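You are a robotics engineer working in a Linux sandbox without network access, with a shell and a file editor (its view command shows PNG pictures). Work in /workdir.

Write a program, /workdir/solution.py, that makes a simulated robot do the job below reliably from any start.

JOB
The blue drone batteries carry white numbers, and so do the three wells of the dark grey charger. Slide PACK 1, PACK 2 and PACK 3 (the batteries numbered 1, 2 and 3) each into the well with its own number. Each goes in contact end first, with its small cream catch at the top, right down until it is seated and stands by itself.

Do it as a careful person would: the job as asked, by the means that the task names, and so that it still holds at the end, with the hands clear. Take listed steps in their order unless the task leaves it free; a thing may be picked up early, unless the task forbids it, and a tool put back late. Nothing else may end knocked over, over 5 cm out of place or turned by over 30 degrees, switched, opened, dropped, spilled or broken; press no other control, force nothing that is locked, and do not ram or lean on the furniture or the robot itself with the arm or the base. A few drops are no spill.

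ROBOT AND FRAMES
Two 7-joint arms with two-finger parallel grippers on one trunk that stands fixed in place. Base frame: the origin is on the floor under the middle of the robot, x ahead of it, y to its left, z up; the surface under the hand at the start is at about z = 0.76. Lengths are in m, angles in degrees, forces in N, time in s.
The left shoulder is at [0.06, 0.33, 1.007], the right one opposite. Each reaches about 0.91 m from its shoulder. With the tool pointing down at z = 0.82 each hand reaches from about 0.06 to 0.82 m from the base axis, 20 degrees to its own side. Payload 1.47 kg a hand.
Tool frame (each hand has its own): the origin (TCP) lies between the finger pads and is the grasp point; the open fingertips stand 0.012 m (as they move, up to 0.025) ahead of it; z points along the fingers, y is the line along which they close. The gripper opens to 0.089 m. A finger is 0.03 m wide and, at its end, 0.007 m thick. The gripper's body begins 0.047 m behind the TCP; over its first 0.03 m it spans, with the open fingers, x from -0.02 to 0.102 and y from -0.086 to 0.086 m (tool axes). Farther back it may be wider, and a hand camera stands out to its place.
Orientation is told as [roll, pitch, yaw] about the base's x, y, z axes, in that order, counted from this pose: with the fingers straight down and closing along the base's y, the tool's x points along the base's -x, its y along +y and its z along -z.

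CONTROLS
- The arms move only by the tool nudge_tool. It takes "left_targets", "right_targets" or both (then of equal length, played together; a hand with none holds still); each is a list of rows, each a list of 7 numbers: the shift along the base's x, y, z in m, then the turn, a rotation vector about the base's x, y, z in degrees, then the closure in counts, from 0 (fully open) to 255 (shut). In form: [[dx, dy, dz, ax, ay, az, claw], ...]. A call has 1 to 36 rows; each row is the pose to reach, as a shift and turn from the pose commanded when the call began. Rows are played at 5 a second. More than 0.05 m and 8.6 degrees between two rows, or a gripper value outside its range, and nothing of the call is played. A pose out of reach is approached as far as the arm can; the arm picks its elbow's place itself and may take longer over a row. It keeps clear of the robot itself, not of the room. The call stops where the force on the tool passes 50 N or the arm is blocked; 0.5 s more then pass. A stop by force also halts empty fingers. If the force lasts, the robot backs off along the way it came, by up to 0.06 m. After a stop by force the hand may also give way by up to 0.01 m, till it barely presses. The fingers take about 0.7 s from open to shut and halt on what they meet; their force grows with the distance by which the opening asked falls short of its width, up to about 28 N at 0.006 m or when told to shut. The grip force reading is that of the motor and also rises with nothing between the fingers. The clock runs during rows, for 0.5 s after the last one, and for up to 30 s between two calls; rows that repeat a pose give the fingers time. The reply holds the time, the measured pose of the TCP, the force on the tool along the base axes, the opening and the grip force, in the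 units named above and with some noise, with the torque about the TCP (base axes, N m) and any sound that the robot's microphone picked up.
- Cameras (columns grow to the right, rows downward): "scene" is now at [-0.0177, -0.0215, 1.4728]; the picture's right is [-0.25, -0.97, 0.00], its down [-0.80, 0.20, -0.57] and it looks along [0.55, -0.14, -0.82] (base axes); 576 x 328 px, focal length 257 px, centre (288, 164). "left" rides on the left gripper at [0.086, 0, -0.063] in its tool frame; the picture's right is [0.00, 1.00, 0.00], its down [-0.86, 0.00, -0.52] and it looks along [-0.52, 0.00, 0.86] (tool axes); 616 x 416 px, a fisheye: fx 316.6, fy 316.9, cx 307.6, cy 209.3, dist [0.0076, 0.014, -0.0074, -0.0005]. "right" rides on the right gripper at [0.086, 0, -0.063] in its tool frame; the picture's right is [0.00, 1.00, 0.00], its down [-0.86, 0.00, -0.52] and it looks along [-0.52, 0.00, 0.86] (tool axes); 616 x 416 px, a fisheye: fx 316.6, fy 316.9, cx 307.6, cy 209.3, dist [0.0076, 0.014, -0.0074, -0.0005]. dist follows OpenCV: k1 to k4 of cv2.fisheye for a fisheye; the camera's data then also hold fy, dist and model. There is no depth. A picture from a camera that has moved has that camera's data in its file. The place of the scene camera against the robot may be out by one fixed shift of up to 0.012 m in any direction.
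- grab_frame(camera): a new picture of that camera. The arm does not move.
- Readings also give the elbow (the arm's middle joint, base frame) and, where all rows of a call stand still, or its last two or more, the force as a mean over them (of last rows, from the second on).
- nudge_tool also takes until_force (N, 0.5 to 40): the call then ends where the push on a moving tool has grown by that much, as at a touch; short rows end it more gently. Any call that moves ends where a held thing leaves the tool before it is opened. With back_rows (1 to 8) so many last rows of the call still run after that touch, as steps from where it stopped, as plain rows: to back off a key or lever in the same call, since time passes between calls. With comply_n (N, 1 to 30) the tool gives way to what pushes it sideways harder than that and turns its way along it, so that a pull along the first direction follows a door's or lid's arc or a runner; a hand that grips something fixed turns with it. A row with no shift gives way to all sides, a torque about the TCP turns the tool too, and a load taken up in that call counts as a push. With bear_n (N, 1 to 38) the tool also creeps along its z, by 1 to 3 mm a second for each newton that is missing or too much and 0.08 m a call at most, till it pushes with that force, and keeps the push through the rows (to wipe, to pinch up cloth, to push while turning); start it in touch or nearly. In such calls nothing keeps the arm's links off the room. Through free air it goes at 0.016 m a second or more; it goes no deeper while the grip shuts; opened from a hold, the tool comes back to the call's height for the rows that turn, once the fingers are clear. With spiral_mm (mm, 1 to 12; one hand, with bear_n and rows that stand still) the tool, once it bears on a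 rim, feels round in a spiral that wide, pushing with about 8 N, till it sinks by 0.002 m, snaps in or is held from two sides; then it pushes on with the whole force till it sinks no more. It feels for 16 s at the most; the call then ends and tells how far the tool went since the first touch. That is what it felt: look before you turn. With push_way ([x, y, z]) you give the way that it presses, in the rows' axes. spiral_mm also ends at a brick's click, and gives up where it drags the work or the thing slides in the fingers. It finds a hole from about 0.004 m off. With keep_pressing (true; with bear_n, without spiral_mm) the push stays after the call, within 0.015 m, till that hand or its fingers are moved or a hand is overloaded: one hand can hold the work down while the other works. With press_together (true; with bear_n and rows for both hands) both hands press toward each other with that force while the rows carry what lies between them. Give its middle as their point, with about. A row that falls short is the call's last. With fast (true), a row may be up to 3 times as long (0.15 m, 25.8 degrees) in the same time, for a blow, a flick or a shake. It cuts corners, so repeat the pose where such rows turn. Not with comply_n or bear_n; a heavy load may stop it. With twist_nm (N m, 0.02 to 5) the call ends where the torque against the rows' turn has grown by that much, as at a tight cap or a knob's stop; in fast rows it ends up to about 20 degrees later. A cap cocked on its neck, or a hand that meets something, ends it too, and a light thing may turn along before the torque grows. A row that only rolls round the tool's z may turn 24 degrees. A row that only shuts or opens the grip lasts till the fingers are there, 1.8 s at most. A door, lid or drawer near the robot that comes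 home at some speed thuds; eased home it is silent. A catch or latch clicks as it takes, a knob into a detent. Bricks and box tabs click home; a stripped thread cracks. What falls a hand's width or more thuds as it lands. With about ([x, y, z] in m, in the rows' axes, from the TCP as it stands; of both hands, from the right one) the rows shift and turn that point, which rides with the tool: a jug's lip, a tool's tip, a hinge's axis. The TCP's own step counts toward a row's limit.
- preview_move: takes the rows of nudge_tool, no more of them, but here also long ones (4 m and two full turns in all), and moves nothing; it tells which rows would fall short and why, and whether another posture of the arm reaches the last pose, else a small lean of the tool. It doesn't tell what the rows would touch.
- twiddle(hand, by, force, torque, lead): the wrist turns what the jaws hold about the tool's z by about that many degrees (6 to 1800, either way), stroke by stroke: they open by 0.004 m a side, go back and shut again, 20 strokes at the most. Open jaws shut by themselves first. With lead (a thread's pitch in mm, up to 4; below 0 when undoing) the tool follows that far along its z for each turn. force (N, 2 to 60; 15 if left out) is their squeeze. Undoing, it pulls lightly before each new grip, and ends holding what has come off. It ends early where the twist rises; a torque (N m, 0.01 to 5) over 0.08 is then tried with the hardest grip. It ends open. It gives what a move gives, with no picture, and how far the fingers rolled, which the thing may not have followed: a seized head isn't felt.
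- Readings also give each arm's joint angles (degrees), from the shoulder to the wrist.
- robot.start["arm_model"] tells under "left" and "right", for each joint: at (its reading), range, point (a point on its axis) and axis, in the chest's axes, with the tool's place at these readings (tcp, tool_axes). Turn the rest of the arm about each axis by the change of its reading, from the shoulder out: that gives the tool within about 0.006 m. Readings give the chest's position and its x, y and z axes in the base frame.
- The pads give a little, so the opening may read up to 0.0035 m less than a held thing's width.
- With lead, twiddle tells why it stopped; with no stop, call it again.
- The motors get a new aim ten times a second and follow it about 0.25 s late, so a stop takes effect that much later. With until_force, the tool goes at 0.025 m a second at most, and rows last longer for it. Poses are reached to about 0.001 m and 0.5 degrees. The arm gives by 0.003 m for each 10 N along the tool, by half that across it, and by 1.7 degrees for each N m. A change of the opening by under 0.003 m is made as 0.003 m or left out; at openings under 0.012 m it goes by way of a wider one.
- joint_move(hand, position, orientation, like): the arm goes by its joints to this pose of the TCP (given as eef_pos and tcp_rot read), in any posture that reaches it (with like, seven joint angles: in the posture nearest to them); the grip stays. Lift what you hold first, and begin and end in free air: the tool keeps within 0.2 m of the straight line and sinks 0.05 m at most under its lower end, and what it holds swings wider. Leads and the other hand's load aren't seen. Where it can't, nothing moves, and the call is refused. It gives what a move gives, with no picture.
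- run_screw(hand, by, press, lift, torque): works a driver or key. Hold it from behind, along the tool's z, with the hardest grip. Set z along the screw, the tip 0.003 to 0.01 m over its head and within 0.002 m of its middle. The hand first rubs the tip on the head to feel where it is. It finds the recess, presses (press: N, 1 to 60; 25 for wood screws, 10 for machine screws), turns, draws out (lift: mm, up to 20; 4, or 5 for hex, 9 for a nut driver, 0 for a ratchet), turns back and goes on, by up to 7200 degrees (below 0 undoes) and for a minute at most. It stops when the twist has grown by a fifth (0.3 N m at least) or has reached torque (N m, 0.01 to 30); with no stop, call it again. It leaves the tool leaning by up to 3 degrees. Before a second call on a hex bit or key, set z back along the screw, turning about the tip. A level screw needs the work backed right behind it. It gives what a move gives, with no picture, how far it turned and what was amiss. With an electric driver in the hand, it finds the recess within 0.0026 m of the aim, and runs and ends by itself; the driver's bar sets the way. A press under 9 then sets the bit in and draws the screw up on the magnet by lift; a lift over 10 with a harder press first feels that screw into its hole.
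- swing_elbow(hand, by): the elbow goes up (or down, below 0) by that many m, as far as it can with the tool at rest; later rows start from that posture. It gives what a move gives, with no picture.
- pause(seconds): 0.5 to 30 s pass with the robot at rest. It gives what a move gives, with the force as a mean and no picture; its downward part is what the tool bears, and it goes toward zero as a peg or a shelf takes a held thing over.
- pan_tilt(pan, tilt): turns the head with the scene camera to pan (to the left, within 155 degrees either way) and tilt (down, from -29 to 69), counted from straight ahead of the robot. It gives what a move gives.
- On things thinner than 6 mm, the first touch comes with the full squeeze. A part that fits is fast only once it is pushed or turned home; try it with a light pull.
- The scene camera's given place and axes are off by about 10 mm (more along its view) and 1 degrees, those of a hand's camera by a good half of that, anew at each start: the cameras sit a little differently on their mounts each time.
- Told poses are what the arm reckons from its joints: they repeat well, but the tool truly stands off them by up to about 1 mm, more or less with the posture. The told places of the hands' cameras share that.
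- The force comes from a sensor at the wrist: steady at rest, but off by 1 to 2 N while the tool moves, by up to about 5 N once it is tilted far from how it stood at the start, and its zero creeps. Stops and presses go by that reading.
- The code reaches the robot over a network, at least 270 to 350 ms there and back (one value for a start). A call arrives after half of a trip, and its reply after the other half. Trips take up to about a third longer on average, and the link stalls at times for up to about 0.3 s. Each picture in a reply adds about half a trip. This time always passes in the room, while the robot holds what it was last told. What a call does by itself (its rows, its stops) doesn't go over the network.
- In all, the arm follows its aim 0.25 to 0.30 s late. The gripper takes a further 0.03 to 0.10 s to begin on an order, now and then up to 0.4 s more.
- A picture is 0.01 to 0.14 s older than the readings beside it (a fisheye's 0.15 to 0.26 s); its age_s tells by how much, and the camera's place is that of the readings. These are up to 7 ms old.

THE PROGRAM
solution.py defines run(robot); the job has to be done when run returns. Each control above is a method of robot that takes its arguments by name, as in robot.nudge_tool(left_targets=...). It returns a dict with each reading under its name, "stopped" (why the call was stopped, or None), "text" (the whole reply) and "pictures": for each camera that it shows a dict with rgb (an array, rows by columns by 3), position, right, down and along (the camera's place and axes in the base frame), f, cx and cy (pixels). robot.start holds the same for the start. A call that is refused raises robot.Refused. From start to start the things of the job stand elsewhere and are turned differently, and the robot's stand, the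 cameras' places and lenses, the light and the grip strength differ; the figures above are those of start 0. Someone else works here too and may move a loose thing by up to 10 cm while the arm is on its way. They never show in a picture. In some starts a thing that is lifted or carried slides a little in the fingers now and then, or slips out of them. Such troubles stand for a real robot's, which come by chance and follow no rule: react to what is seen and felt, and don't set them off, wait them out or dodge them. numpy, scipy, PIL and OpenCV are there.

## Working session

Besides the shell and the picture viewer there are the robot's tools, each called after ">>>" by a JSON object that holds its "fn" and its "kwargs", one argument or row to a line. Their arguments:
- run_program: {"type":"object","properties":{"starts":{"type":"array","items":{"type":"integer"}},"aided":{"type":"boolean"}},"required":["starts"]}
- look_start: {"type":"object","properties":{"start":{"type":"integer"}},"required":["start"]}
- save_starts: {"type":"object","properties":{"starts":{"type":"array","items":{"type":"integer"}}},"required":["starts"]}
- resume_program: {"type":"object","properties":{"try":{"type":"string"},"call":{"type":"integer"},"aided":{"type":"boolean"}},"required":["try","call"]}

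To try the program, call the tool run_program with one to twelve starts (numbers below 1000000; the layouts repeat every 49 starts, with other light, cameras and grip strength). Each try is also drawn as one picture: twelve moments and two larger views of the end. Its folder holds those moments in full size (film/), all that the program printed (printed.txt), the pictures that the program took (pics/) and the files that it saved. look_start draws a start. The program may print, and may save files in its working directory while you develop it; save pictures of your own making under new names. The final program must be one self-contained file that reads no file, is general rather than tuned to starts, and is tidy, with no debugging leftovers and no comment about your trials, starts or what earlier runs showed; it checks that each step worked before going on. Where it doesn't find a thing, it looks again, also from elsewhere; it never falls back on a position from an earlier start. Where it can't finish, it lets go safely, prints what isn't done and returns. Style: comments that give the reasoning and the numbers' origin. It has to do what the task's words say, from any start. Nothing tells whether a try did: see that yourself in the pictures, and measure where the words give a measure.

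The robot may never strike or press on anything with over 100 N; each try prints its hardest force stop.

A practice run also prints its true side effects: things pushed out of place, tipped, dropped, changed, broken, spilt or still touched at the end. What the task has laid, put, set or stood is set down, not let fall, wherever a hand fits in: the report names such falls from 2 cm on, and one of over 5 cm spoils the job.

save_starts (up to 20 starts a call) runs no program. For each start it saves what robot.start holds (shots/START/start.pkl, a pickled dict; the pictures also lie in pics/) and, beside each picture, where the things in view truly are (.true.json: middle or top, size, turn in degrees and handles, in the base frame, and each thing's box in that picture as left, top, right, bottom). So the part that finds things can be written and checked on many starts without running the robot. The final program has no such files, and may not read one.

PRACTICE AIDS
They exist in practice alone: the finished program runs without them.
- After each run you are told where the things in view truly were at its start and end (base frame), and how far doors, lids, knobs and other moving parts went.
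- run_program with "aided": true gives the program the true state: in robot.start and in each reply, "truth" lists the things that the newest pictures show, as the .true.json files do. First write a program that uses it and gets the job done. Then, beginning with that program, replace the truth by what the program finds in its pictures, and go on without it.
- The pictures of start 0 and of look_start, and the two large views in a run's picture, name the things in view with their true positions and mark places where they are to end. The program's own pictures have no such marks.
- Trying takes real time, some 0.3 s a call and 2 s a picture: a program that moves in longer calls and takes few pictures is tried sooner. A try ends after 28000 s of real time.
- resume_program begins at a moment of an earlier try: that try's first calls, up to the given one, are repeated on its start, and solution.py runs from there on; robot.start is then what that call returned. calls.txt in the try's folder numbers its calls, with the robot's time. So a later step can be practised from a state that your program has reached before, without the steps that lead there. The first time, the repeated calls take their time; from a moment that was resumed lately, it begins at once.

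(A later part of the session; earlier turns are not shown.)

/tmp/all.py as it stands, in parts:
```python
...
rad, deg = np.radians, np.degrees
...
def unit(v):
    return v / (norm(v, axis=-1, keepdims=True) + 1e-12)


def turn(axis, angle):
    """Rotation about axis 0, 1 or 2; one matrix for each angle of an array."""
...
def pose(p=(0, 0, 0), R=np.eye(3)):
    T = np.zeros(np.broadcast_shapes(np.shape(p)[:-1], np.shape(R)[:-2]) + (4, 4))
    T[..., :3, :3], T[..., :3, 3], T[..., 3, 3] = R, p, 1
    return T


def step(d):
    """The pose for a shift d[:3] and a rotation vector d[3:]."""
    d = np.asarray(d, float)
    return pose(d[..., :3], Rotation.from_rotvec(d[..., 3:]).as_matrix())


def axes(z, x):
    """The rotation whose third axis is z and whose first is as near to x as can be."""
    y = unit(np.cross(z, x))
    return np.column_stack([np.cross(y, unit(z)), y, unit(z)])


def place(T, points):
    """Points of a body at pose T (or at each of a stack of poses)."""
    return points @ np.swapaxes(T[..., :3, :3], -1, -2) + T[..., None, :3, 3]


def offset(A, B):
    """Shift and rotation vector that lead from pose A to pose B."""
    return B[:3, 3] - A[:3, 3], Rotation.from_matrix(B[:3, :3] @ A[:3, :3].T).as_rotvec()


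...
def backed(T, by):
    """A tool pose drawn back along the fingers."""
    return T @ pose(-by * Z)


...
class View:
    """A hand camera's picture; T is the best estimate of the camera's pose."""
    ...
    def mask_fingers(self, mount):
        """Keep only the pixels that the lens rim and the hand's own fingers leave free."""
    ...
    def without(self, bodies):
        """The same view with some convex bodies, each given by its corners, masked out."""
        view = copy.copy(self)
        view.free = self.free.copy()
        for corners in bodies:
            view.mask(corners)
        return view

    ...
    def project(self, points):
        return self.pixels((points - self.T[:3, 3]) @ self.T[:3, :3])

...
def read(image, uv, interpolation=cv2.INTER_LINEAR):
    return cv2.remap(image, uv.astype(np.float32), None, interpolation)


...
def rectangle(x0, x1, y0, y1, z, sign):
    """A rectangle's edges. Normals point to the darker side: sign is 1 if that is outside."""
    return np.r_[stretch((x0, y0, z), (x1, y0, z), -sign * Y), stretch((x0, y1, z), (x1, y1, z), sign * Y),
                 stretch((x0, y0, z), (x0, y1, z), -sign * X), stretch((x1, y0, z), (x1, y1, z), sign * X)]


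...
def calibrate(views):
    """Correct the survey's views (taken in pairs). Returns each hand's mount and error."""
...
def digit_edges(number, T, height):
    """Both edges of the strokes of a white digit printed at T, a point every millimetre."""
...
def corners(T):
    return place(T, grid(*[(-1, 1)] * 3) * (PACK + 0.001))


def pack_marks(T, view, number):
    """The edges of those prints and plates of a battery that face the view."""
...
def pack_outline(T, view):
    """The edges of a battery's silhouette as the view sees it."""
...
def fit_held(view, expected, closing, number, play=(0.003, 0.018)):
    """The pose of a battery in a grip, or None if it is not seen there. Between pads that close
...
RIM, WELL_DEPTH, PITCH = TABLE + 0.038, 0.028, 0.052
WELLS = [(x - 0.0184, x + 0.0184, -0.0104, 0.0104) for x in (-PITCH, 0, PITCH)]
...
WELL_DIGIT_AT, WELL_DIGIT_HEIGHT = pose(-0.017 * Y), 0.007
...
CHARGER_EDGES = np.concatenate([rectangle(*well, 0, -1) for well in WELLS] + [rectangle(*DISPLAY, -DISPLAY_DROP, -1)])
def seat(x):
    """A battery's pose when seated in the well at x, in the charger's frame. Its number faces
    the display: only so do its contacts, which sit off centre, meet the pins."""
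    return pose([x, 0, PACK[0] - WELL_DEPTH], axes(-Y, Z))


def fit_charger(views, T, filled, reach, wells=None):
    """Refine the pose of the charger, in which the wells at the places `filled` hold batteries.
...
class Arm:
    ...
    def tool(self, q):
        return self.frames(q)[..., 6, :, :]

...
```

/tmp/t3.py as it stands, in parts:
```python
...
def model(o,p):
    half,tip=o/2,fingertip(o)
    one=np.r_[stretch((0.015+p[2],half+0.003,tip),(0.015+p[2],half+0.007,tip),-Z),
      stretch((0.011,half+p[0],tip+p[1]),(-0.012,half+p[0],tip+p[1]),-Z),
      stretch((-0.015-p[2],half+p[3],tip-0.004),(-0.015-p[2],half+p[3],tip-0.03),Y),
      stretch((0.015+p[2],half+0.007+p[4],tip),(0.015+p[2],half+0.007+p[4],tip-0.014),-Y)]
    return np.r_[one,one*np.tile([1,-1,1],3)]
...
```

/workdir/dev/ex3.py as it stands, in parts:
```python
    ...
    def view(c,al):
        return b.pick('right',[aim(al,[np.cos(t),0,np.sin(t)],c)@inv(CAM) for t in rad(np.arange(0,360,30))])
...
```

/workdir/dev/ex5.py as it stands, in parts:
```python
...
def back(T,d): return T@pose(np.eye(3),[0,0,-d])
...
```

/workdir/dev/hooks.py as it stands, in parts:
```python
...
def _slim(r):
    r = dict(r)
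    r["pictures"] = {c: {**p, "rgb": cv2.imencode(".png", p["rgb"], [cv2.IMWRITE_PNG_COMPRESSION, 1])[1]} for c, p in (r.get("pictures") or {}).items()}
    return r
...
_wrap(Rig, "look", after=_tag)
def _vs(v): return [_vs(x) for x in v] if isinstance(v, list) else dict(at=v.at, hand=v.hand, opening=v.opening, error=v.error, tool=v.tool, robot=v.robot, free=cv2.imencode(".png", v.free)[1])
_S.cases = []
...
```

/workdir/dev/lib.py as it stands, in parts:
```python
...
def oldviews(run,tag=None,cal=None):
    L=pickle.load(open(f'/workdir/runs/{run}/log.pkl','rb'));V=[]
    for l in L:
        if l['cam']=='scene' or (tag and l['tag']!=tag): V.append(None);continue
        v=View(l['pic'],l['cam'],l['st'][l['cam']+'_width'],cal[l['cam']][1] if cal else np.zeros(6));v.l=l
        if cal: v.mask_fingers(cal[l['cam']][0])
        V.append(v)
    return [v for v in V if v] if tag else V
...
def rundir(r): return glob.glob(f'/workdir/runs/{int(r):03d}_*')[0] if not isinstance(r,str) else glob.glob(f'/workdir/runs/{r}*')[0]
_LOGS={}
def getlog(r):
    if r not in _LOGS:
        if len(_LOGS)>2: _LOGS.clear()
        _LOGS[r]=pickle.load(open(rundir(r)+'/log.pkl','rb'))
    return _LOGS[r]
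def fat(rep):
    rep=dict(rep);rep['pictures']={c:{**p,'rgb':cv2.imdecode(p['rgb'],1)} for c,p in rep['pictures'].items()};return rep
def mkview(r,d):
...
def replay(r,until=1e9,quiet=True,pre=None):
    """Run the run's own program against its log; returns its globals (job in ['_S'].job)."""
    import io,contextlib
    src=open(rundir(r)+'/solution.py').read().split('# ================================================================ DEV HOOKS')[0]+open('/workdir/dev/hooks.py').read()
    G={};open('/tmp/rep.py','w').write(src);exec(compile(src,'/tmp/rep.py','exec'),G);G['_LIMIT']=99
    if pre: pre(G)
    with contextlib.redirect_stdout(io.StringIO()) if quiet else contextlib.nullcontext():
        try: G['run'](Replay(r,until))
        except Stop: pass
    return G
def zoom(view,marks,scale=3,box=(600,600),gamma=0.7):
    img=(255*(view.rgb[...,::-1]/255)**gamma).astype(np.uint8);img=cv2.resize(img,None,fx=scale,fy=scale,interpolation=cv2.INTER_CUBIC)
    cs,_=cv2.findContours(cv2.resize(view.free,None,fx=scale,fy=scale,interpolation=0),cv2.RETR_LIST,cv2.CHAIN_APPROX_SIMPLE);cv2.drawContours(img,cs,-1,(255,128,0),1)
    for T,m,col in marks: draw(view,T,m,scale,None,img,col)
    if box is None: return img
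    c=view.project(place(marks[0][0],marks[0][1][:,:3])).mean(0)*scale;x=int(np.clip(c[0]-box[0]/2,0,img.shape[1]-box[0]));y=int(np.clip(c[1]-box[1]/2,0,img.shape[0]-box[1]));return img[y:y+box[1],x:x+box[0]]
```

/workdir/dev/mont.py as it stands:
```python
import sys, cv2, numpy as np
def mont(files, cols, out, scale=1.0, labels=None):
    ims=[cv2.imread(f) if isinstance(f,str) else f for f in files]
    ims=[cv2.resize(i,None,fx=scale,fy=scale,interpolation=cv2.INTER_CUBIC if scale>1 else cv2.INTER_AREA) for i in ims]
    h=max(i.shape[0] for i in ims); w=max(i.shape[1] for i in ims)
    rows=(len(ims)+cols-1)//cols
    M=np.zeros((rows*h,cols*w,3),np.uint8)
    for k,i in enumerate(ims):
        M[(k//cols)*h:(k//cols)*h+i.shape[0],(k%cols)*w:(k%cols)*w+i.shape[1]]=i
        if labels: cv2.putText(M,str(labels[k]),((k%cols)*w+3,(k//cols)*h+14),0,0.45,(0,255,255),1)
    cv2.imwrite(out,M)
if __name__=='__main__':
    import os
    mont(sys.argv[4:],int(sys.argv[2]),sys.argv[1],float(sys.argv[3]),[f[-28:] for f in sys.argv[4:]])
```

View /workdir/v/a.png

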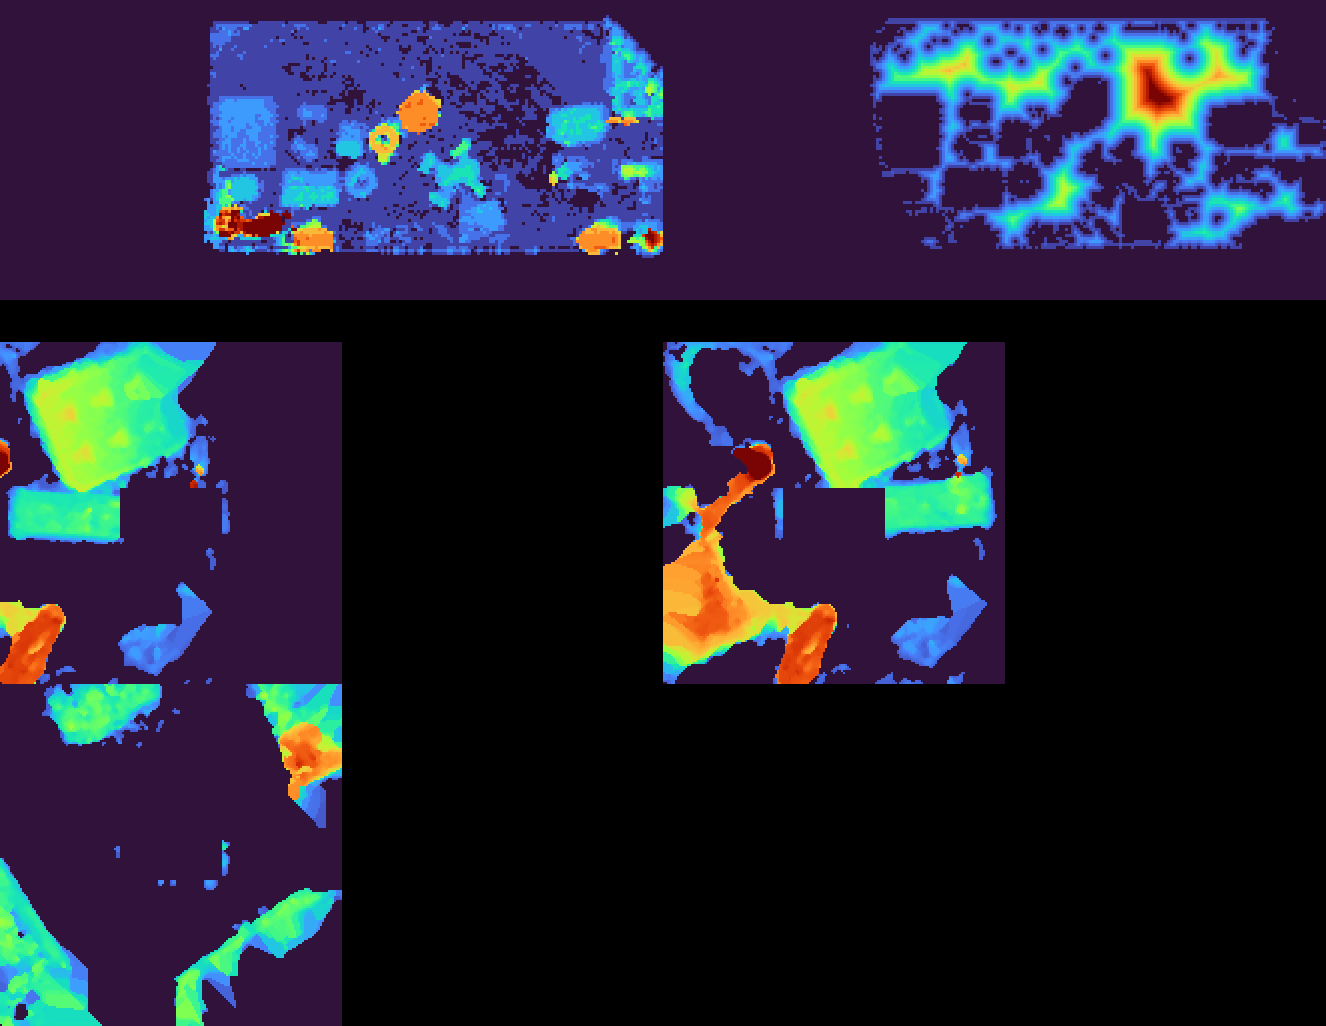

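```bash
cd /workdir; ls -la runs/011_start16 runs/010_start16/log.pkl; ls runs/011_start16/pics | wc -l; ls runs/011_start16/pics | sed -n '1,16p' | tr '\n' ' '; ls runs/011_start16/pics | tail -4; cat runs/011_start16/pics/$(ls runs/011_start16/pics | grep json | sed -n 8p) | head -c 900; echo; grep -c grab runs/011_start16/calls.txt; grep grab runs/011_start16/calls.txt | head -5; tail -3 runs/011_start16/printed.txt
```

```text
-rw-r--r-- 1 agent agent 19384100 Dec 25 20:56 runs/010_start16/log.pkl

runs/011_start16:
total 1908
drwxr-xr-x  4 agent agent    4096 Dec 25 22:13 .
drwxr-xr-x 10 agent agent    4096 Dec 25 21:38 ..
-rw-r--r--  1 agent agent   14922 Jan  1  1970 calls.txt
drwxr-xr-x  2 agent agent    4096 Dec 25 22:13 film
-rw-r--r--  1 agent agent 1778369 Jan  1  1970 film.png
drwxr-xr-x  2 agent agent   20480 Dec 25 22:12 pics
-rw-r--r--  1 agent agent   17728 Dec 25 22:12 printed.txt
-rw-r--r--  1 agent agent   94863 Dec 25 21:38 solution.py
442
000_left.json 000_left.png 000_right.json 000_right.png 000_scene.json 000_scene.png 009_left.json 009_left.png 011_left.json 011_left.png 015_left.json 015_left.png 017_left.json 017_left.png 021_left.json 021_left.png 710_left.json
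710_left.png
712_left.json
712_left.png
{"position": [0.6794, 0.551, 1.2629], "right": [-0.0012, -1.0, -0.0004], "down": [-0.9779, 0.0012, -0.2087], "along": [0.2087, 0.0001, -0.978], "f": 316.6, "cx": 307.6, "cy": 209.3, "fy": 316.9, "dist": [0.0076, 0.014, -0.0074, -0.0005], "model": "fisheye", "age_s": 0.189}
218
7 12.9 s grab_frame
9 15.0 s grab_frame
12 19.1 s grab_frame
14 21.1 s grab_frame
17 27.2 s grab_frame
[655  1097]   route left 2 0.0 s
not done: batteries [2] are not in their wells
[657  1103] end
```

```bash
cd /workdir; python - <<'E'
s=open('dev/hooks.py').read()
s=s.replace('''"rgb": cv2.imencode(".png", p["rgb"], [cv2.IMWRITE_PNG_COMPRESSION, 1])[1]}''','''"rgb": None}''')
s=s.replace('''free=cv2.imencode(".png", v.free)[1]''','''free=cv2.imencode(".png", v.free, [cv2.IMWRITE_PNG_COMPRESSION, 6])[1]''')
open('dev/hooks.py','w').write(s)
s=open('dev/lib.py').read()
s=s.replace('''        _LOGS[r]=pickle.load(open(rundir(r)+'/log.pkl','rb'))
''','''        _LOGS[r]=L=pickle.load(open(rundir(r)+'/log.pkl','rb'))
        fs=[f for f in sorted(glob.glob(rundir(r)+'/pics/*.png'),key=lambda f:int(f.split('/')[-1].split('_')[0])) if '/000_' not in f]
        gs=[l for l in L if l[0]=='grab_frame']
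        for l,f in zip(gs[::-1],fs[::-1]): l[2]['pictures'][l[1]['camera']]['rgb']=f
''').replace('''{**p,'rgb':cv2.imdecode(p['rgb'],1)}''','''{**p,'rgb':p['rgb'] and cv2.imread(p['rgb'])[...,::-1].copy()}''')
open('dev/lib.py','w').write(s)
E
cat > /tmp/r11.py <<'E'
exec(open('/workdir/dev/lib.py').read())
import json
d='/workdir/runs/011_start16'
ats=[int(l.split()[0]) for l in open(d+'/calls.txt') if 'grab' in l];fs=[f for f in sorted(glob.glob(d+'/pics/*.png')) if '/000_' not in f]
def V11(at,opening,cal=None):
    f=fs[ats.index(at)];p=json.load(open(f[:-3]+'json'));p['rgb']=cv2.imread(f)[...,::-1].copy();h=f.split('_')[-1][:-4]
    v=View(p,h,opening,cal[h][1] if cal else np.zeros(6));v.at=at
    if cal: v.mask_fingers(cal[h][0])
    return v
import os
if not os.path.exists('/tmp/cal11.pkl'): pickle.dump(calibrate([V11(a,0.0888) for a in ats[:16]]),open('/tmp/cal11.pkl','wb'))
cal=pickle.load(open('/tmp/cal11.pkl','rb'))
def Gp(p,z,x): return pose(np.array(p)/1e3,axes(np.array(z,float),np.array(x,float)))
g1=Gp([-28,0,18.4],[0,0,-1],[-1,0,0]);t1=Gp([36.4,0,0],[-1,0,0],[0,0,-1]);g2=Gp([-16,0,23.9],[0,0,-1],[-1,0,0]);t2=Gp([36.1,0,2.7],[-.966,0,-.259],[-.259,0,.966]);g3=Gp([29.2,0,20.1],[-.866,0,-.5],[-.5,0,.866])
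CS=[(71,.0353,g1,1),(77,.055,backed(t1,.06),1),(79,.055,backed(t1,.03),1),(89,.0353,t1,1),(120,.0353,g2,2),(125,.055,backed(t2,.06),2),(137,.0353,t2,2),(245,.0353,g3,3)]
E
cat > /tmp/a5.py <<'E'
exec(open('/tmp/r11.py').read())
out=[];lab=[]
for at,o,g,n in CS:
    v=V11(at,o,cal);E=v.tool@inv(g);r=fit_held(v,E,1,n);T=E if r is None else r
    out.append(zoom(v,[(T,pack_outline(T,v),(0,255,0)),(T,pack_marks(T,v,n),(0,0,255))],3,(450,620)));lab.append((at,r is not None))
mont(out,4,'v/a.png',labels=lab)
E
python /tmp/a5.py
```

```text
Traceback (most recent call last):
  File "/tmp/a5.py", line 4, in <module>
    v=V11(at,o,cal);E=v.tool@inv(g);r=fit_held(v,E,1,n);T=E if r is None else r
  File "<string>", line 6, in V11
ValueError: 89 is not in list
```

View /workdir/v/a.png

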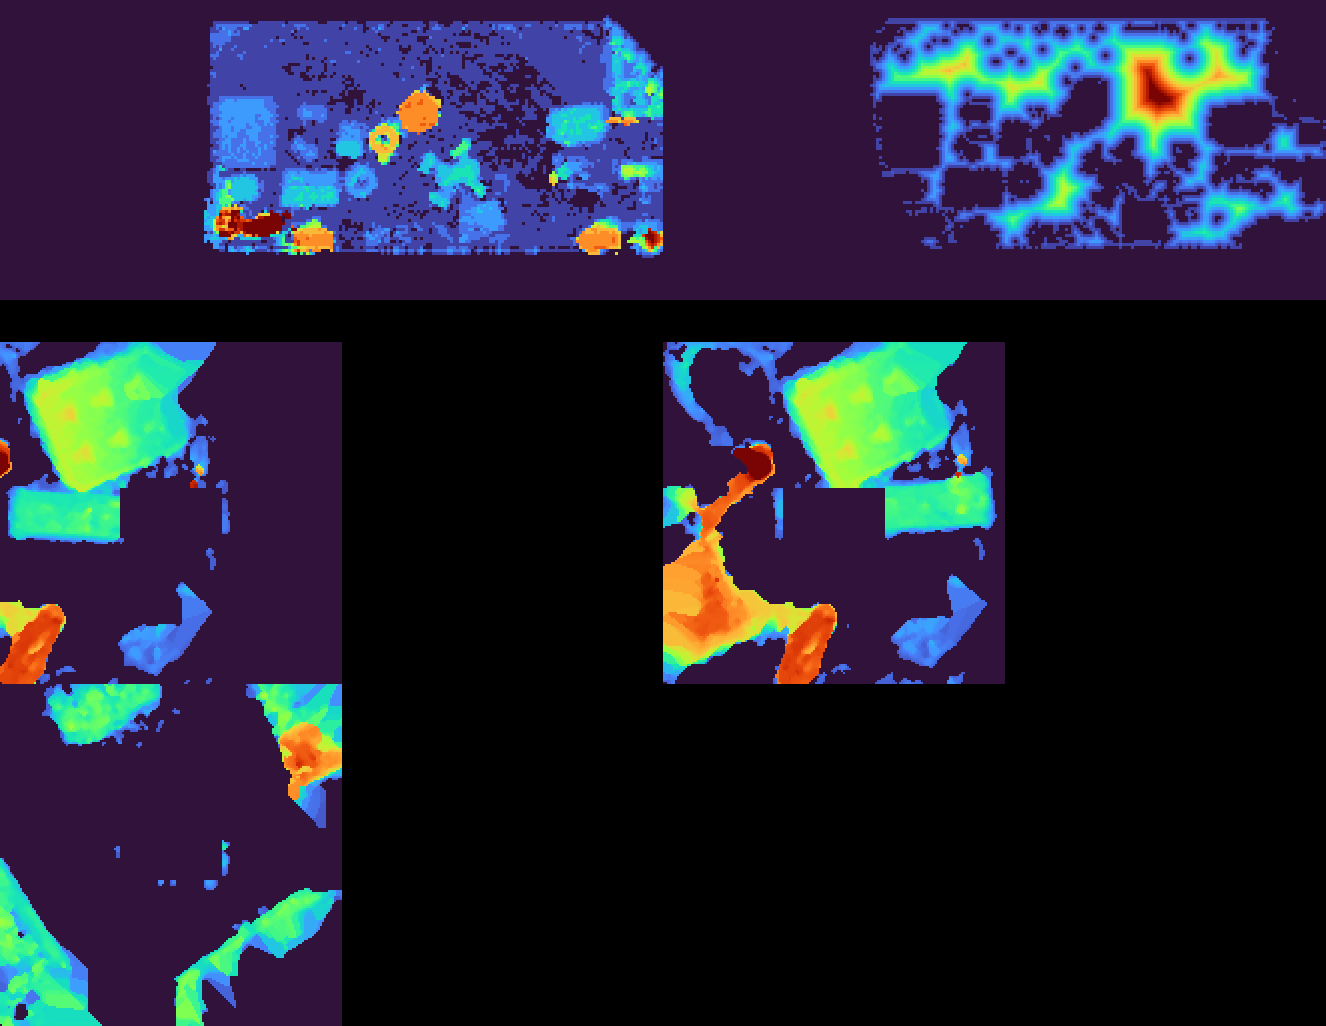

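```bash
cd /workdir; rm v/a.png; sed -n '82,92p' runs/011_start16/calls.txt; tail -1 runs/011_start16/calls.txt; sed -i 's/^def V11(at,opening,cal=None):/ats=[a+(a>=85) for a in ats]\ndef V11(at,opening,cal=None):/' /tmp/r11.py; python /tmp/a5.py; ls v
```

```text
82 136.7 s nudge_tool
83 138.4 s nudge_tool
84 141.4 s joint_move
85 148.2 s joint_move
86 151.2 s joint_move
87 153.8 s joint_move
88 154.2 s grab_frame
89 155.7 s nudge_tool
90 156.1 s grab_frame
91 158.7 s nudge_tool
92 159.0 s grab_frame
655 1103.2 s joint_move
a.png
b.png
```

View /workdir/v/a.png

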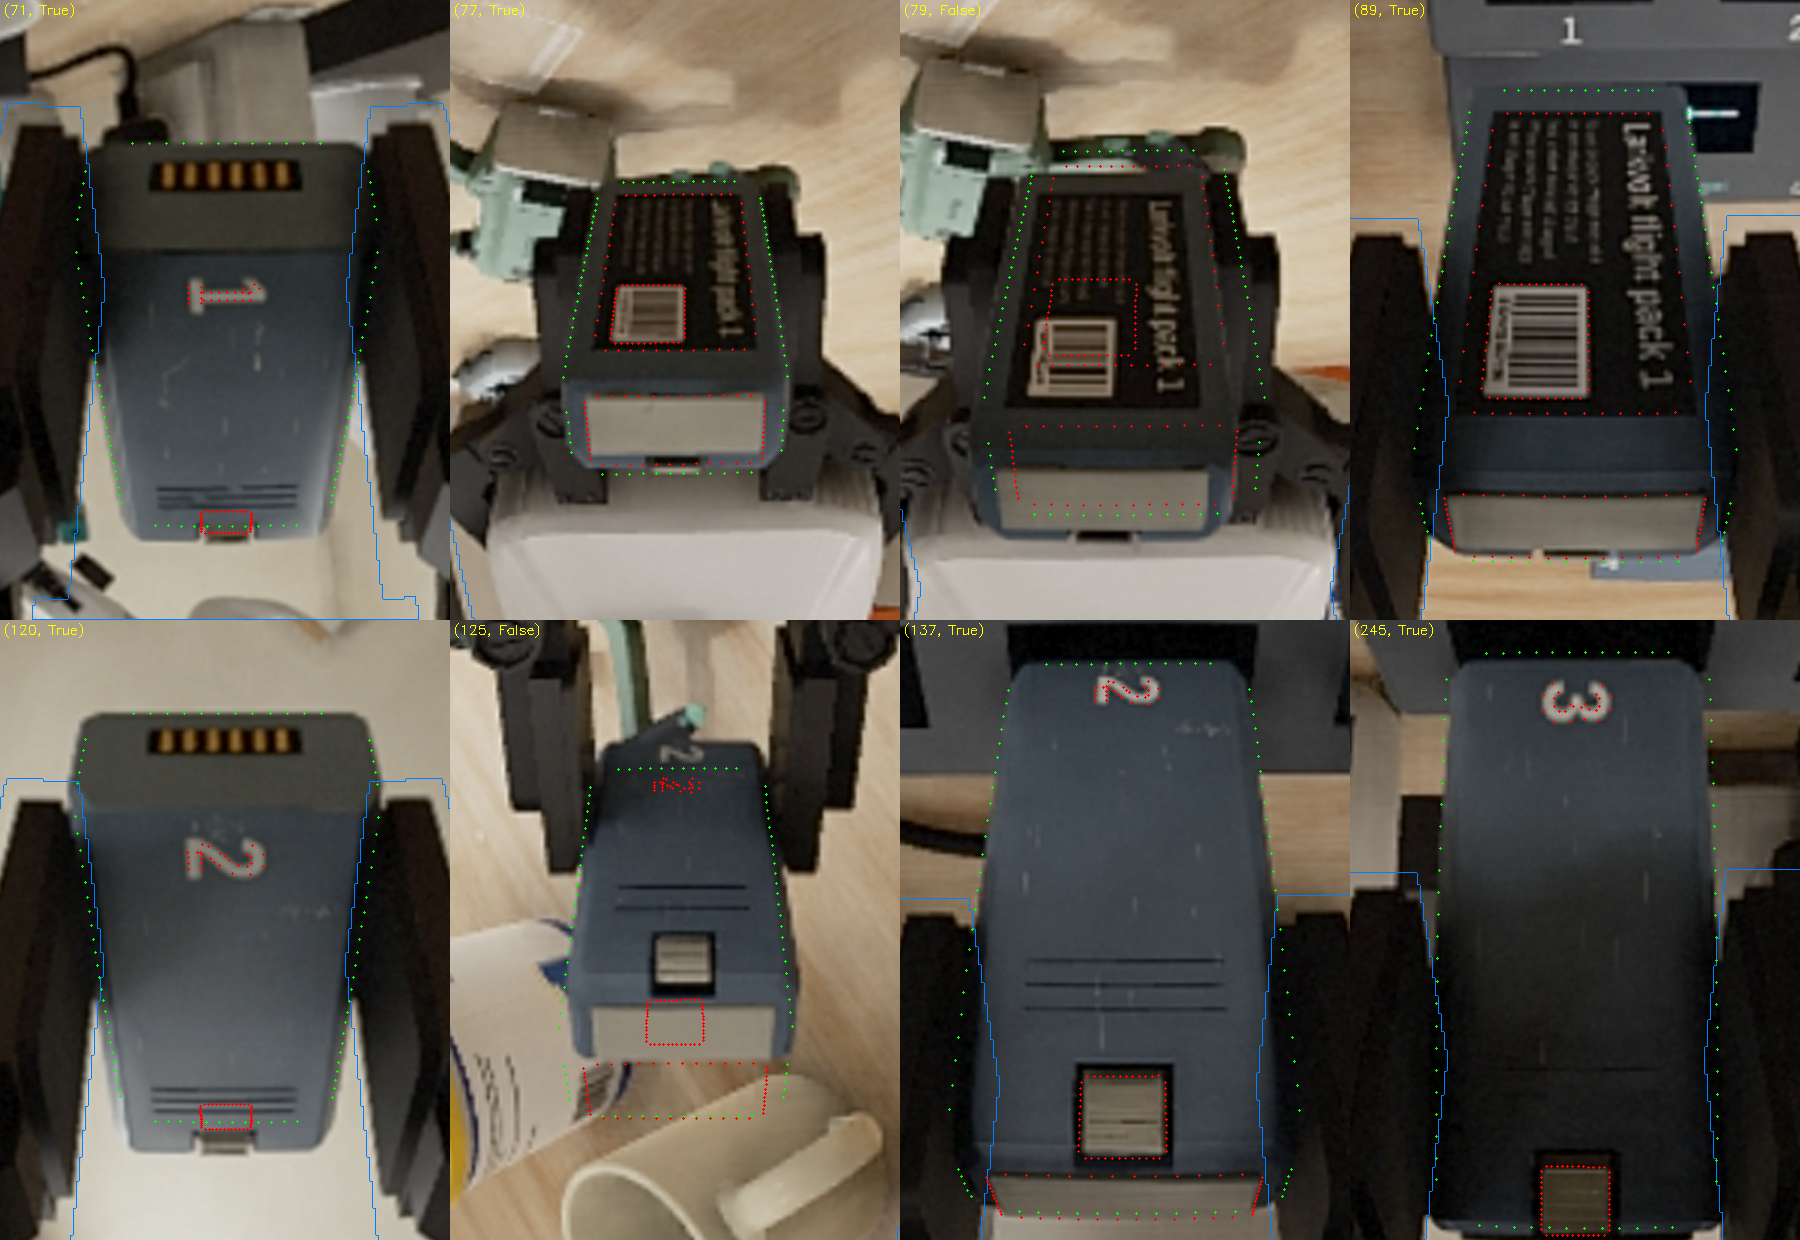

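```bash
cd /workdir; grep -v "route .* [23] 0\.[01] s" runs/011_start16/printed.txt | sed -n '136,160p' | cut -c1-200 | grep -v "held\|chfit"; cat > /tmp/a6.py <<'E'
exec(open('/tmp/r11.py').read())
out=[];lab=[];W={1:-PITCH,2:0,3:PITCH}
E=np.concatenate([CHARGER_EDGES]+[digit_edges(n,pose(x*X)@WELL_DIGIT_AT,WELL_DIGIT_HEIGHT) for n,x in W.items()])
for at,fl in((95,[]),(135,[-PITCH]),(137,[-PITCH]),(247,[-PITCH])):
    v=V11(at,.0353,cal);T0=pose([.5405,.0685,RIM],turn(2,rad(90)))
    T,s=fit_charger([v],T0,fl,10,W);print(at,s,T[:3,3])
    out.append(zoom(v,[(T,E,(0,0,255))],2,(900,500),0.55));lab.append(at)
mont(out,2,'v/a.png',labels=lab)
E
python /tmp/a6.py
```

```text
[266   455]   stop: nudge_tool stopped in row 4 (left hand): the force on the tool changed by as much as was asked; the commanded pose now lies on the row's line, as far along as th [[0.7, 0.1, 0.2], 
[268   474]   lowered False [-3.6  0.3 29.2] F [3.2, -1.1, 7.6]
[280   488]   stop: nudge_tool stopped in row 6 (left hand): the force on the tool changed by as much as was asked; the commanded pose now lies on the row's line, as far along as th [[0.8, 0.1, 0.5], 
[282   506]   lowered False [ 5.5  7.8 29.2] F [-0.8, 1.7, 8.2]
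battery 3: battery 3 does not go into its well
[284   509]   route left 2 0.2 s
[287   522] REFUSED joint_move it found no way there; nothing moved
[294   536] laid down [ 0.57 -0.24] 138.8 9.1 s
[304   551] inspected right [ 0.57 -0.24] eye [0.02 0.01 0.18] 1.9 s
[304   551] packs (0.569,-0.238,138.9,up1 s0.82 #3 0.96+0.19)
[304   551] plan 3 right cost 3.0 fin 2.6 open 0.0490 p[-16.   -0.   18.4] z[-0.  0. -1.] x[-1. -0.  0.] gap 15.4 takings {'left': [1.1, 1.4], 'right': []} 1.0 s
[307   560]   pregrasp 0.89 [-2.4 -0.  -0. ] -0.4
[310   569]   grasp right True 0.0353
[311   571] meeting p[36.1  0.   2.7] z[-0.97  0.   -0.26] x[-0.26  0.    0.97] (2.9, array([ 0.48, -0.07,  0.85])) 0.3 s
95 0.5867768595041323 [0.5407 0.0677 0.7977]
135 0.7708333333333334 [0.5391 0.071  0.7971]
137 0.6282722513089005 [0.539  0.0707 0.797 ]
247 0.6961325966850829 [0.5373 0.0704 0.7977]
```

View /workdir/v/a.png

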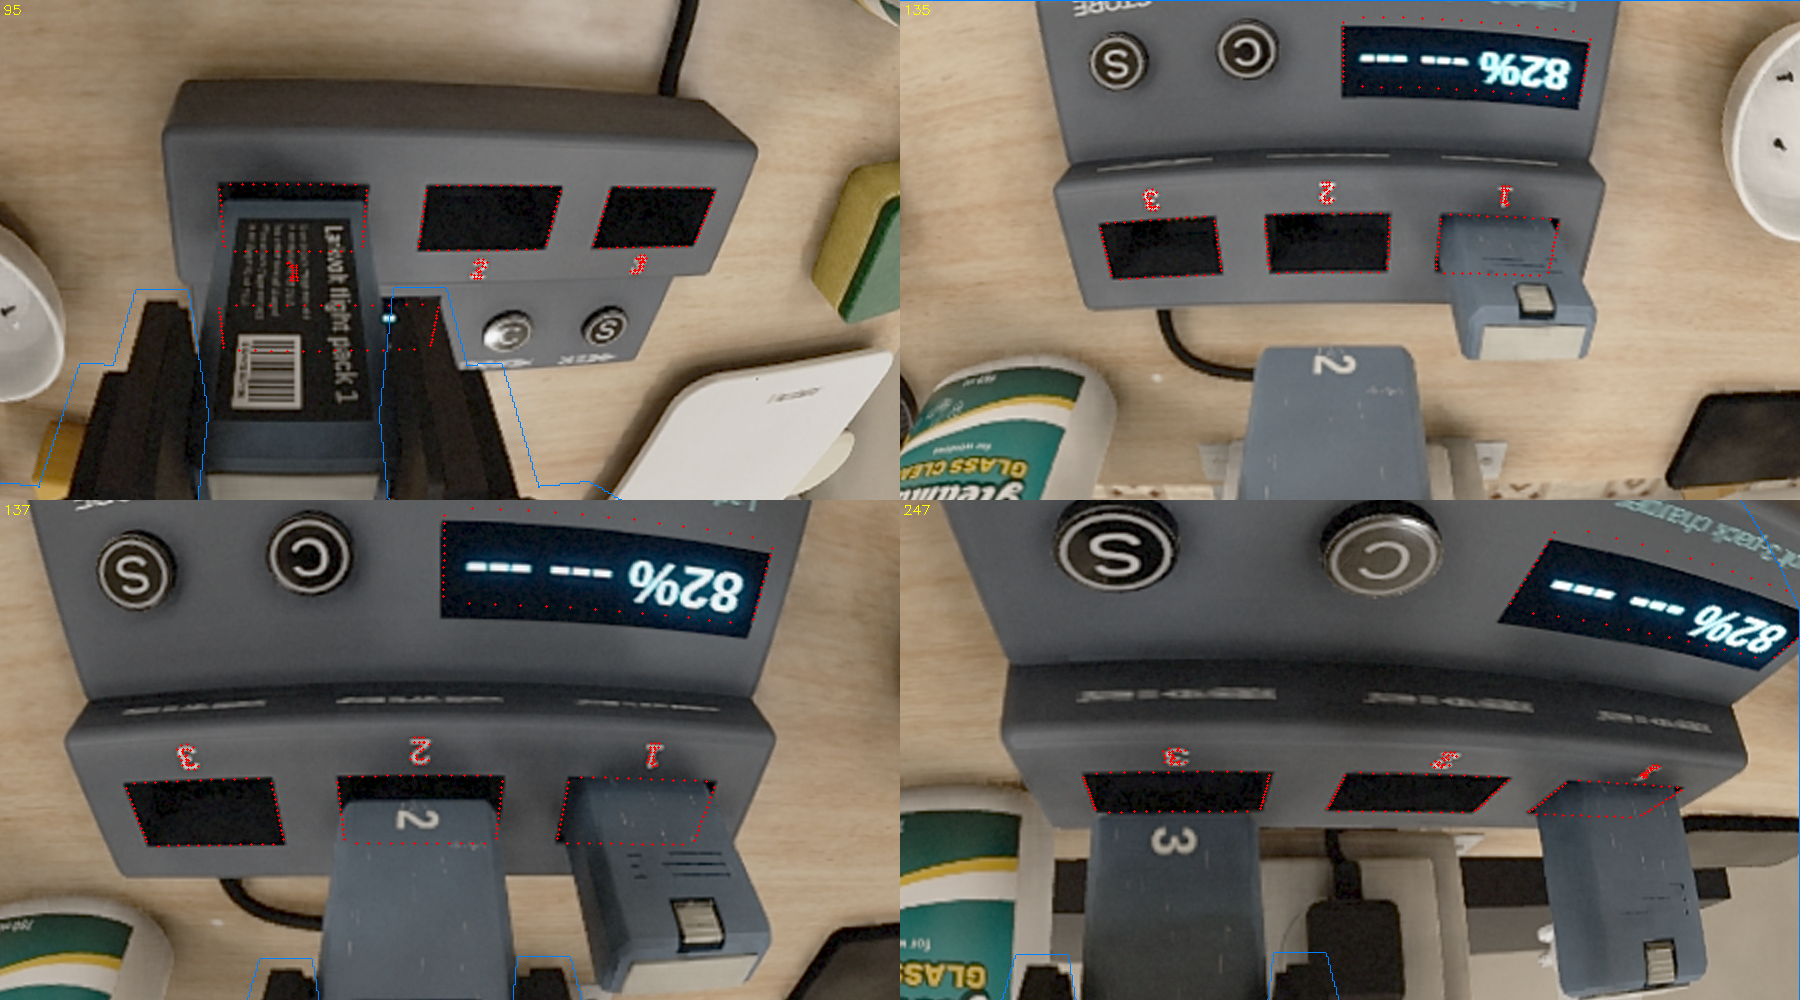

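```bash
cd /workdir; cat > /tmp/a7.py <<'E'
exec(open('/tmp/r11.py').read())
def crop(at,x0,y0,w,h,s,g=0.55):
    v=V11(at,.0353,cal);im=(255*(v.rgb[y0:y0+h,x0:x0+w,::-1]/255)**g).astype(np.uint8);return cv2.resize(im,None,fx=s,fy=s,interpolation=cv2.INTER_CUBIC)
print([a for a in ats if 60<a<135 or 225<a<340])
mont([V11(a,.0353,cal).rgb[...,::-1] for a in (64,100,114,127,236,247,292,307,313)if a in ats],3,'v/a.png',0.9)
E
python /tmp/a7.py
```

```text
[61, 64, 71, 77, 79, 89, 91, 93, 95, 100, 107, 109, 111, 114, 120, 125, 127, 228, 230, 232, 236, 243, 245, 247, 249, 251, 256, 258, 260, 262, 264, 270, 272, 274, 276, 278, 289, 299, 301, 303, 306, 313, 320, 322, 330, 332, 334, 336, 338]
```

View /workdir/v/a.png

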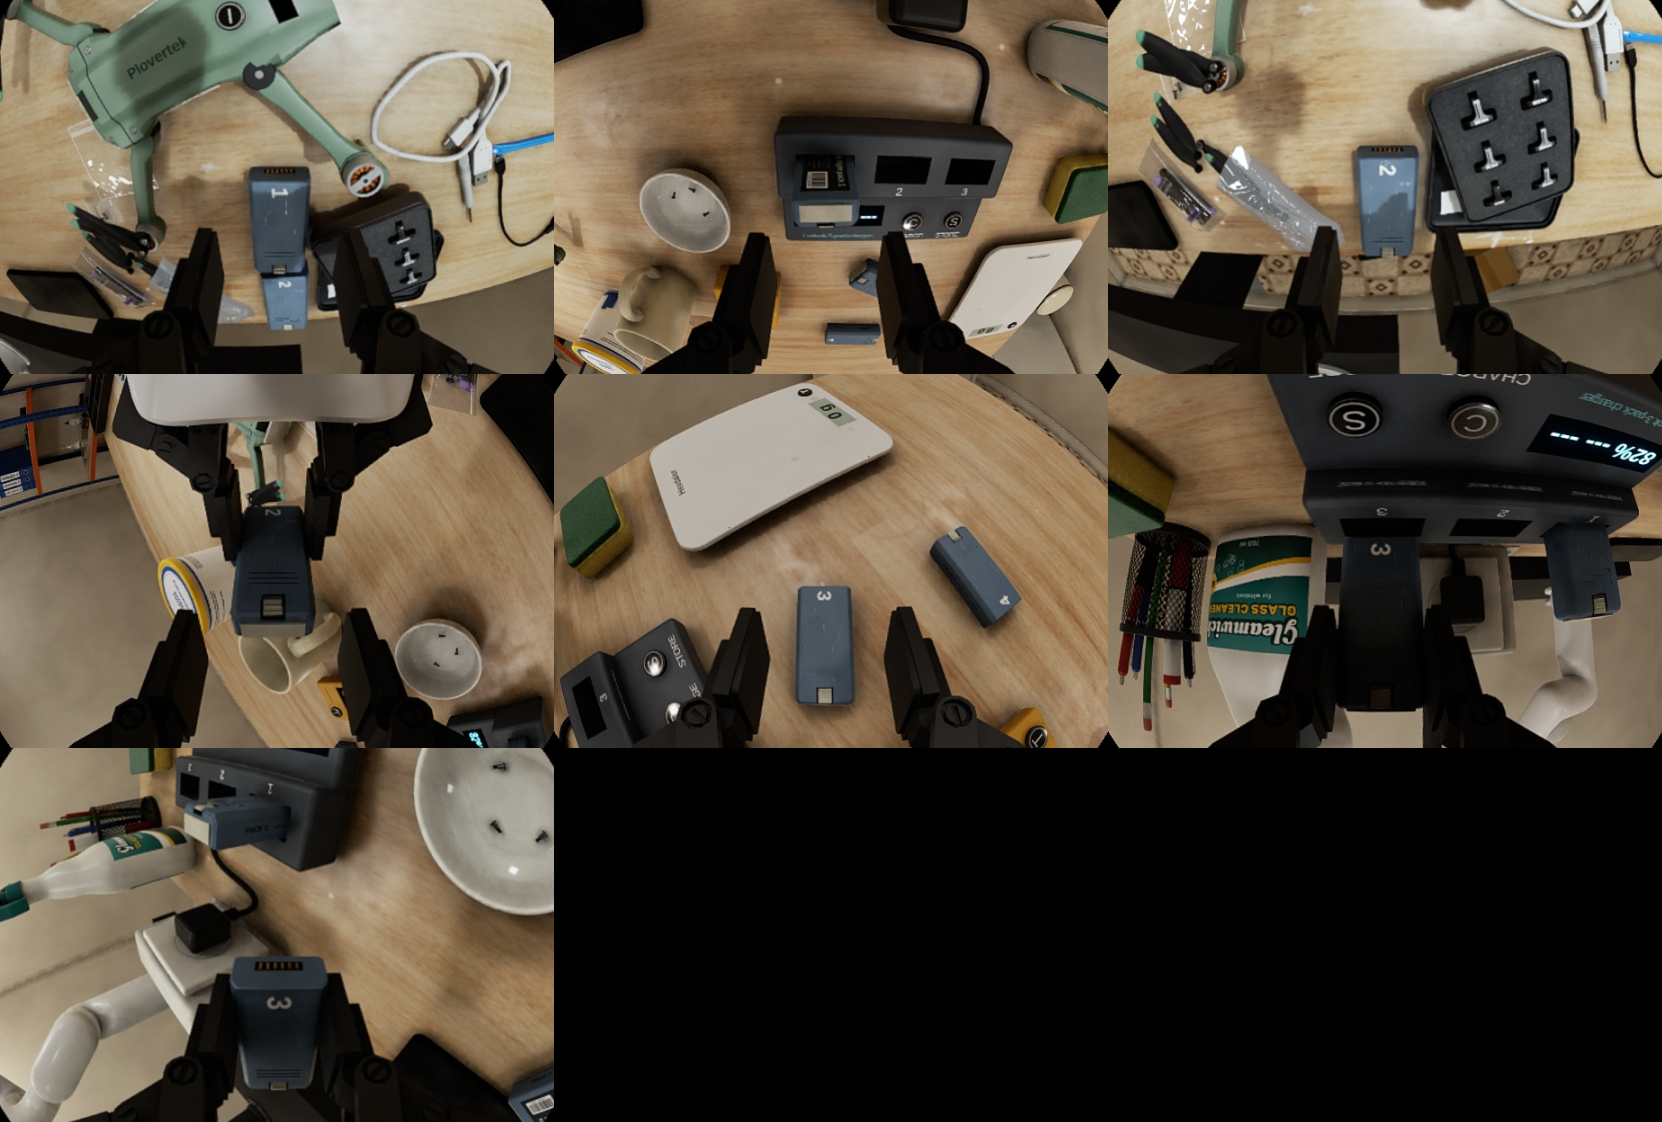

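```bash
cd /workdir; cat > dev/joint.py <<'E'
from scipy.optimize import least_squares
def measure(view,image,T,model,width):
    along=np.arange(-np.ceil(2*width)-1,np.ceil(2*width)+1.1,0.5)
    uv=view.project(place(T,model[:,:3]))
    across,tangent=(unit(view.project(place(T,model[:,:3]+1e-4*w))-uv) for w in(model[:,3:6],model[:,6:9]))
    across=unit(across-tangent*(across*tangent).sum(1,keepdims=True));ray=uv[:,None]+across[:,None]*along[:,None]
    fall=-ndimage.gaussian_filter1d(read(image,ray,cv2.INTER_CUBIC),1.2,axis=1,order=1)
    best=(fall*np.exp(-0.5*(along/width)**2))[:,1:-1].argmax(1)+1
    a,b,c=(fall[np.arange(len(uv)),best+k] for k in(-1,0,1));peak=along[best]+np.clip(0.25*(c-a)/np.maximum(2*b-a-c,1e-6),-.5,.5)
    seen=(read(view.free,ray,cv2.INTER_NEAREST)[:,abs(along)<2.1]>0).all(1)
    return uv+peak[:,None]*across,across,seen*np.clip(b/2.5,0,1)**2
def joint(items,P,free,sights,widths=(3,2,2,1.5,1.5,1.5),psig=3):
    """items: [view,T,spread,info]; sights(P,view,T0,info)->[(image,edges)] with fixed point counts for fixed T0"""
    P=dict(P);P0=dict(P);T0=[it[1] for it in items];xs=[np.zeros(7) for it in items]
    for w in widths:
        H=np.eye(len(free))/psig**2;g=np.array([(P[k]-P0[k]) for k in free])/psig**2;back=[];rms=[]
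        for it,T00,x in zip(items,T0,xs):
            v,_,spread,info=it;T=T00@step(x[:6]);S=sights(P,v,T,info,P)
            M=[measure(v,im,T,e,w) for im,e in S];tgt,ac,wt=(np.concatenate(c) for c in zip(*M))
            def res(Pp,xx,S=None):
                E=np.concatenate([e for _,e in (S or sights(Pp,v,T,info,P))]);return ((v.project(place(T00@step(xx[:6]),E[:,:3]))-tgt)*ac).sum(1)+xx[6]
            r=res(P,x,S);Jx=np.array([(res(P,x+1e-5*e,S)-r)/1e-5 for e in np.eye(7)]).T;Jp=np.array([(res({**P,k:P[k]+1e-3},x)-r)/1e-3 for k in free]).T
            W=wt/(1+(r/(0.4*w))**2)**2/0.7**2;pr=np.diag(1/np.r_[spread,.3].clip(1e-7)**2)
            A=Jx.T@(W[:,None]*Jx)+pr;B=Jx.T@(W[:,None]*Jp);gx=Jx.T@(W*r)+pr@x
            H+=Jp.T@(W[:,None]*Jp)-B.T@np.linalg.solve(A,B);g+=Jp.T@(W*r)-B.T@np.linalg.solve(A,gx);back.append((A,B,gx));rms.append(np.average(abs(r)<.8,weights=wt+1e-9))
        d=-np.linalg.solve(H,g)
        for k,dd in zip(free,d): P[k]+=dd
        for x,(A,B,gx) in zip(xs,back): x-=np.linalg.solve(A,gx+B@d)
    for it,T00,x in zip(items,T0,xs): it[1]=T00@step(x[:6])
    sd=np.sqrt(np.diag(inv(H)));print(', '.join(f'{k} {P[k]:.2f}±{s:.2f}' for k,s in zip(free,sd)));print(np.round(rms,2));print('grow',np.round([x[6] for x in xs],1));return P
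E
cat > /tmp/a8.py <<'E'
exec(open('/tmp/r11.py').read());exec(open('/workdir/dev/joint.py').read())
C=pickle.load(open('/tmp/C.pkl','rb'));A=oldviews('008_start0',None,C['006_start0'][0])
P=dict(w=18.4,h=10.4,dx0=-76,dx1=-5,dy0=-63,dy1=-42,dz=-16,ny=-17,nh=7,nz=0,nx=0)
def sights(P,v,T,info,_):
    p={k:x/1e3 for k,x in P.items()}
    e=[rectangle(x-p['w'],x+p['w'],-p['h'],p['h'],0,-1) for x in(-PITCH,0,PITCH)]+[rectangle(p['dx0'],p['dx1'],p['dy0'],p['dy1'],p['dz'],-1)]
    for n,x in zip((1,2,3),(-PITCH,0,PITCH)):
        d=digit_edges(n,np.eye(4),.007);d[:,:3]=d[:,:3]*p['nh']/.007+[x+p['nx'],p['ny'],p['nz']];e.append(d)
    return [(v.grey,np.concatenate(e))]
items=[];W={1:-PITCH,2:0,3:PITCH};CHARGER_EDGES=np.concatenate([rectangle(*w,0,-1) for w in WELLS])
t3=Gp([36.4,0,-7.7],[-1,0,0],[0,0,-1])
for at,fl,g in[(50,[],None),(52,[],None),(54,[],None),(89,[],t1),(93,[],t1),(95,[],t1),(100,[-PITCH],None),(135,[-PITCH],t2),(137,[-PITCH],t2),(141,[-PITCH],t2),(145,[-PITCH],t2),(243,[-PITCH],g3),(247,[-PITCH],g3),(313,[-PITCH],None),(7,[],t1),(8,[],t1),(9,[],t1)]:
    v=V11(at,.0353,cal) if at>20 else A[at];T0=pose([.5400,.0695,RIM],turn(2,rad(90)))
    if g is not None: v=v.without([corners(v.tool@inv(g))])
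    T,s=fit_charger([v],T0,fl,10,W);v=v.without([corners(T@seat(x)) for x in fl]);items.append([v,T,[.01]*3+[rad(.3)]*2+[.1],at])
P=joint(items,P,list(P),sights,(5,4,3,2,2,1.5,1.5,1.5,1.5))
for v,T,_,at in items: print(at,v.hand,T[:3,3],deg(offset(pose(R=turn(2,rad(90))),T)[1]).round(2))
E
python /tmp/a8.py
```

```text
w 18.79±0.02, h 10.70±0.03, dx0 -75.93±0.10, dx1 -4.01±0.06, dy0 -62.93±0.07, dy1 -40.91±0.06, dz -15.78±0.13, ny -16.99±0.03, nh 6.52±0.06, nz 0.17±0.05, nx 0.02±0.03
[0.98 0.99 0.99 0.97 0.98 0.99 0.99 0.99 0.99 0.99 0.97 0.99 0.99 0.91 0.95 0.98 0.98]
grow [0.2 0.2 0.2 0.1 0.1 0.1 0.2 0.2 0.1 0.1 0.1 0.1 0.  0.3 0.4 0.3 0.3]
50 right [0.5405 0.0709 0.7965] [0.04 0.18 0.05]
52 right [0.54   0.0708 0.7964] [0.14 0.22 0.02]
54 right [0.5403 0.0708 0.7962] [0.13 0.19 0.02]
89 left [0.5399 0.0669 0.7981] [-0.43  0.1  -0.19]
93 left [0.5411 0.0681 0.7972] [-0.15  0.09  0.07]
95 left [0.5408 0.068  0.7974] [-0.33 -0.    0.16]
100 left [0.5403 0.0674 0.7977] [-0.49  0.03 -0.14]
135 left [0.5392 0.0708 0.7973] [ 0.08  0.08 -0.27]
137 left [0.539  0.0706 0.797 ] [ 0.25 -0.03 -0.33]
141 left [0.5402 0.0679 0.7965] [-0.45 -0.22 -0.08]
145 left [0.5401 0.0679 0.7977] [-0.18 -0.17 -0.14]
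243 left [0.5383 0.071  0.7972] [ 0.11 -0.19 -0.42]
247 left [0.5369 0.0702 0.7975] [ 0.26 -0.31 -0.75]
313 right [0.5402 0.0716 0.7982] [ 0.32  0.03 -0.33]
7 right [0.542  0.0707 0.7976] [ 0.04 -0.06  0.08]
8 right [0.5414 0.0702 0.7968] [ 0.07 -0.16  0.1 ]
9 right [0.5409 0.0703 0.7971] [-0.01 -0.28  0.15]
```

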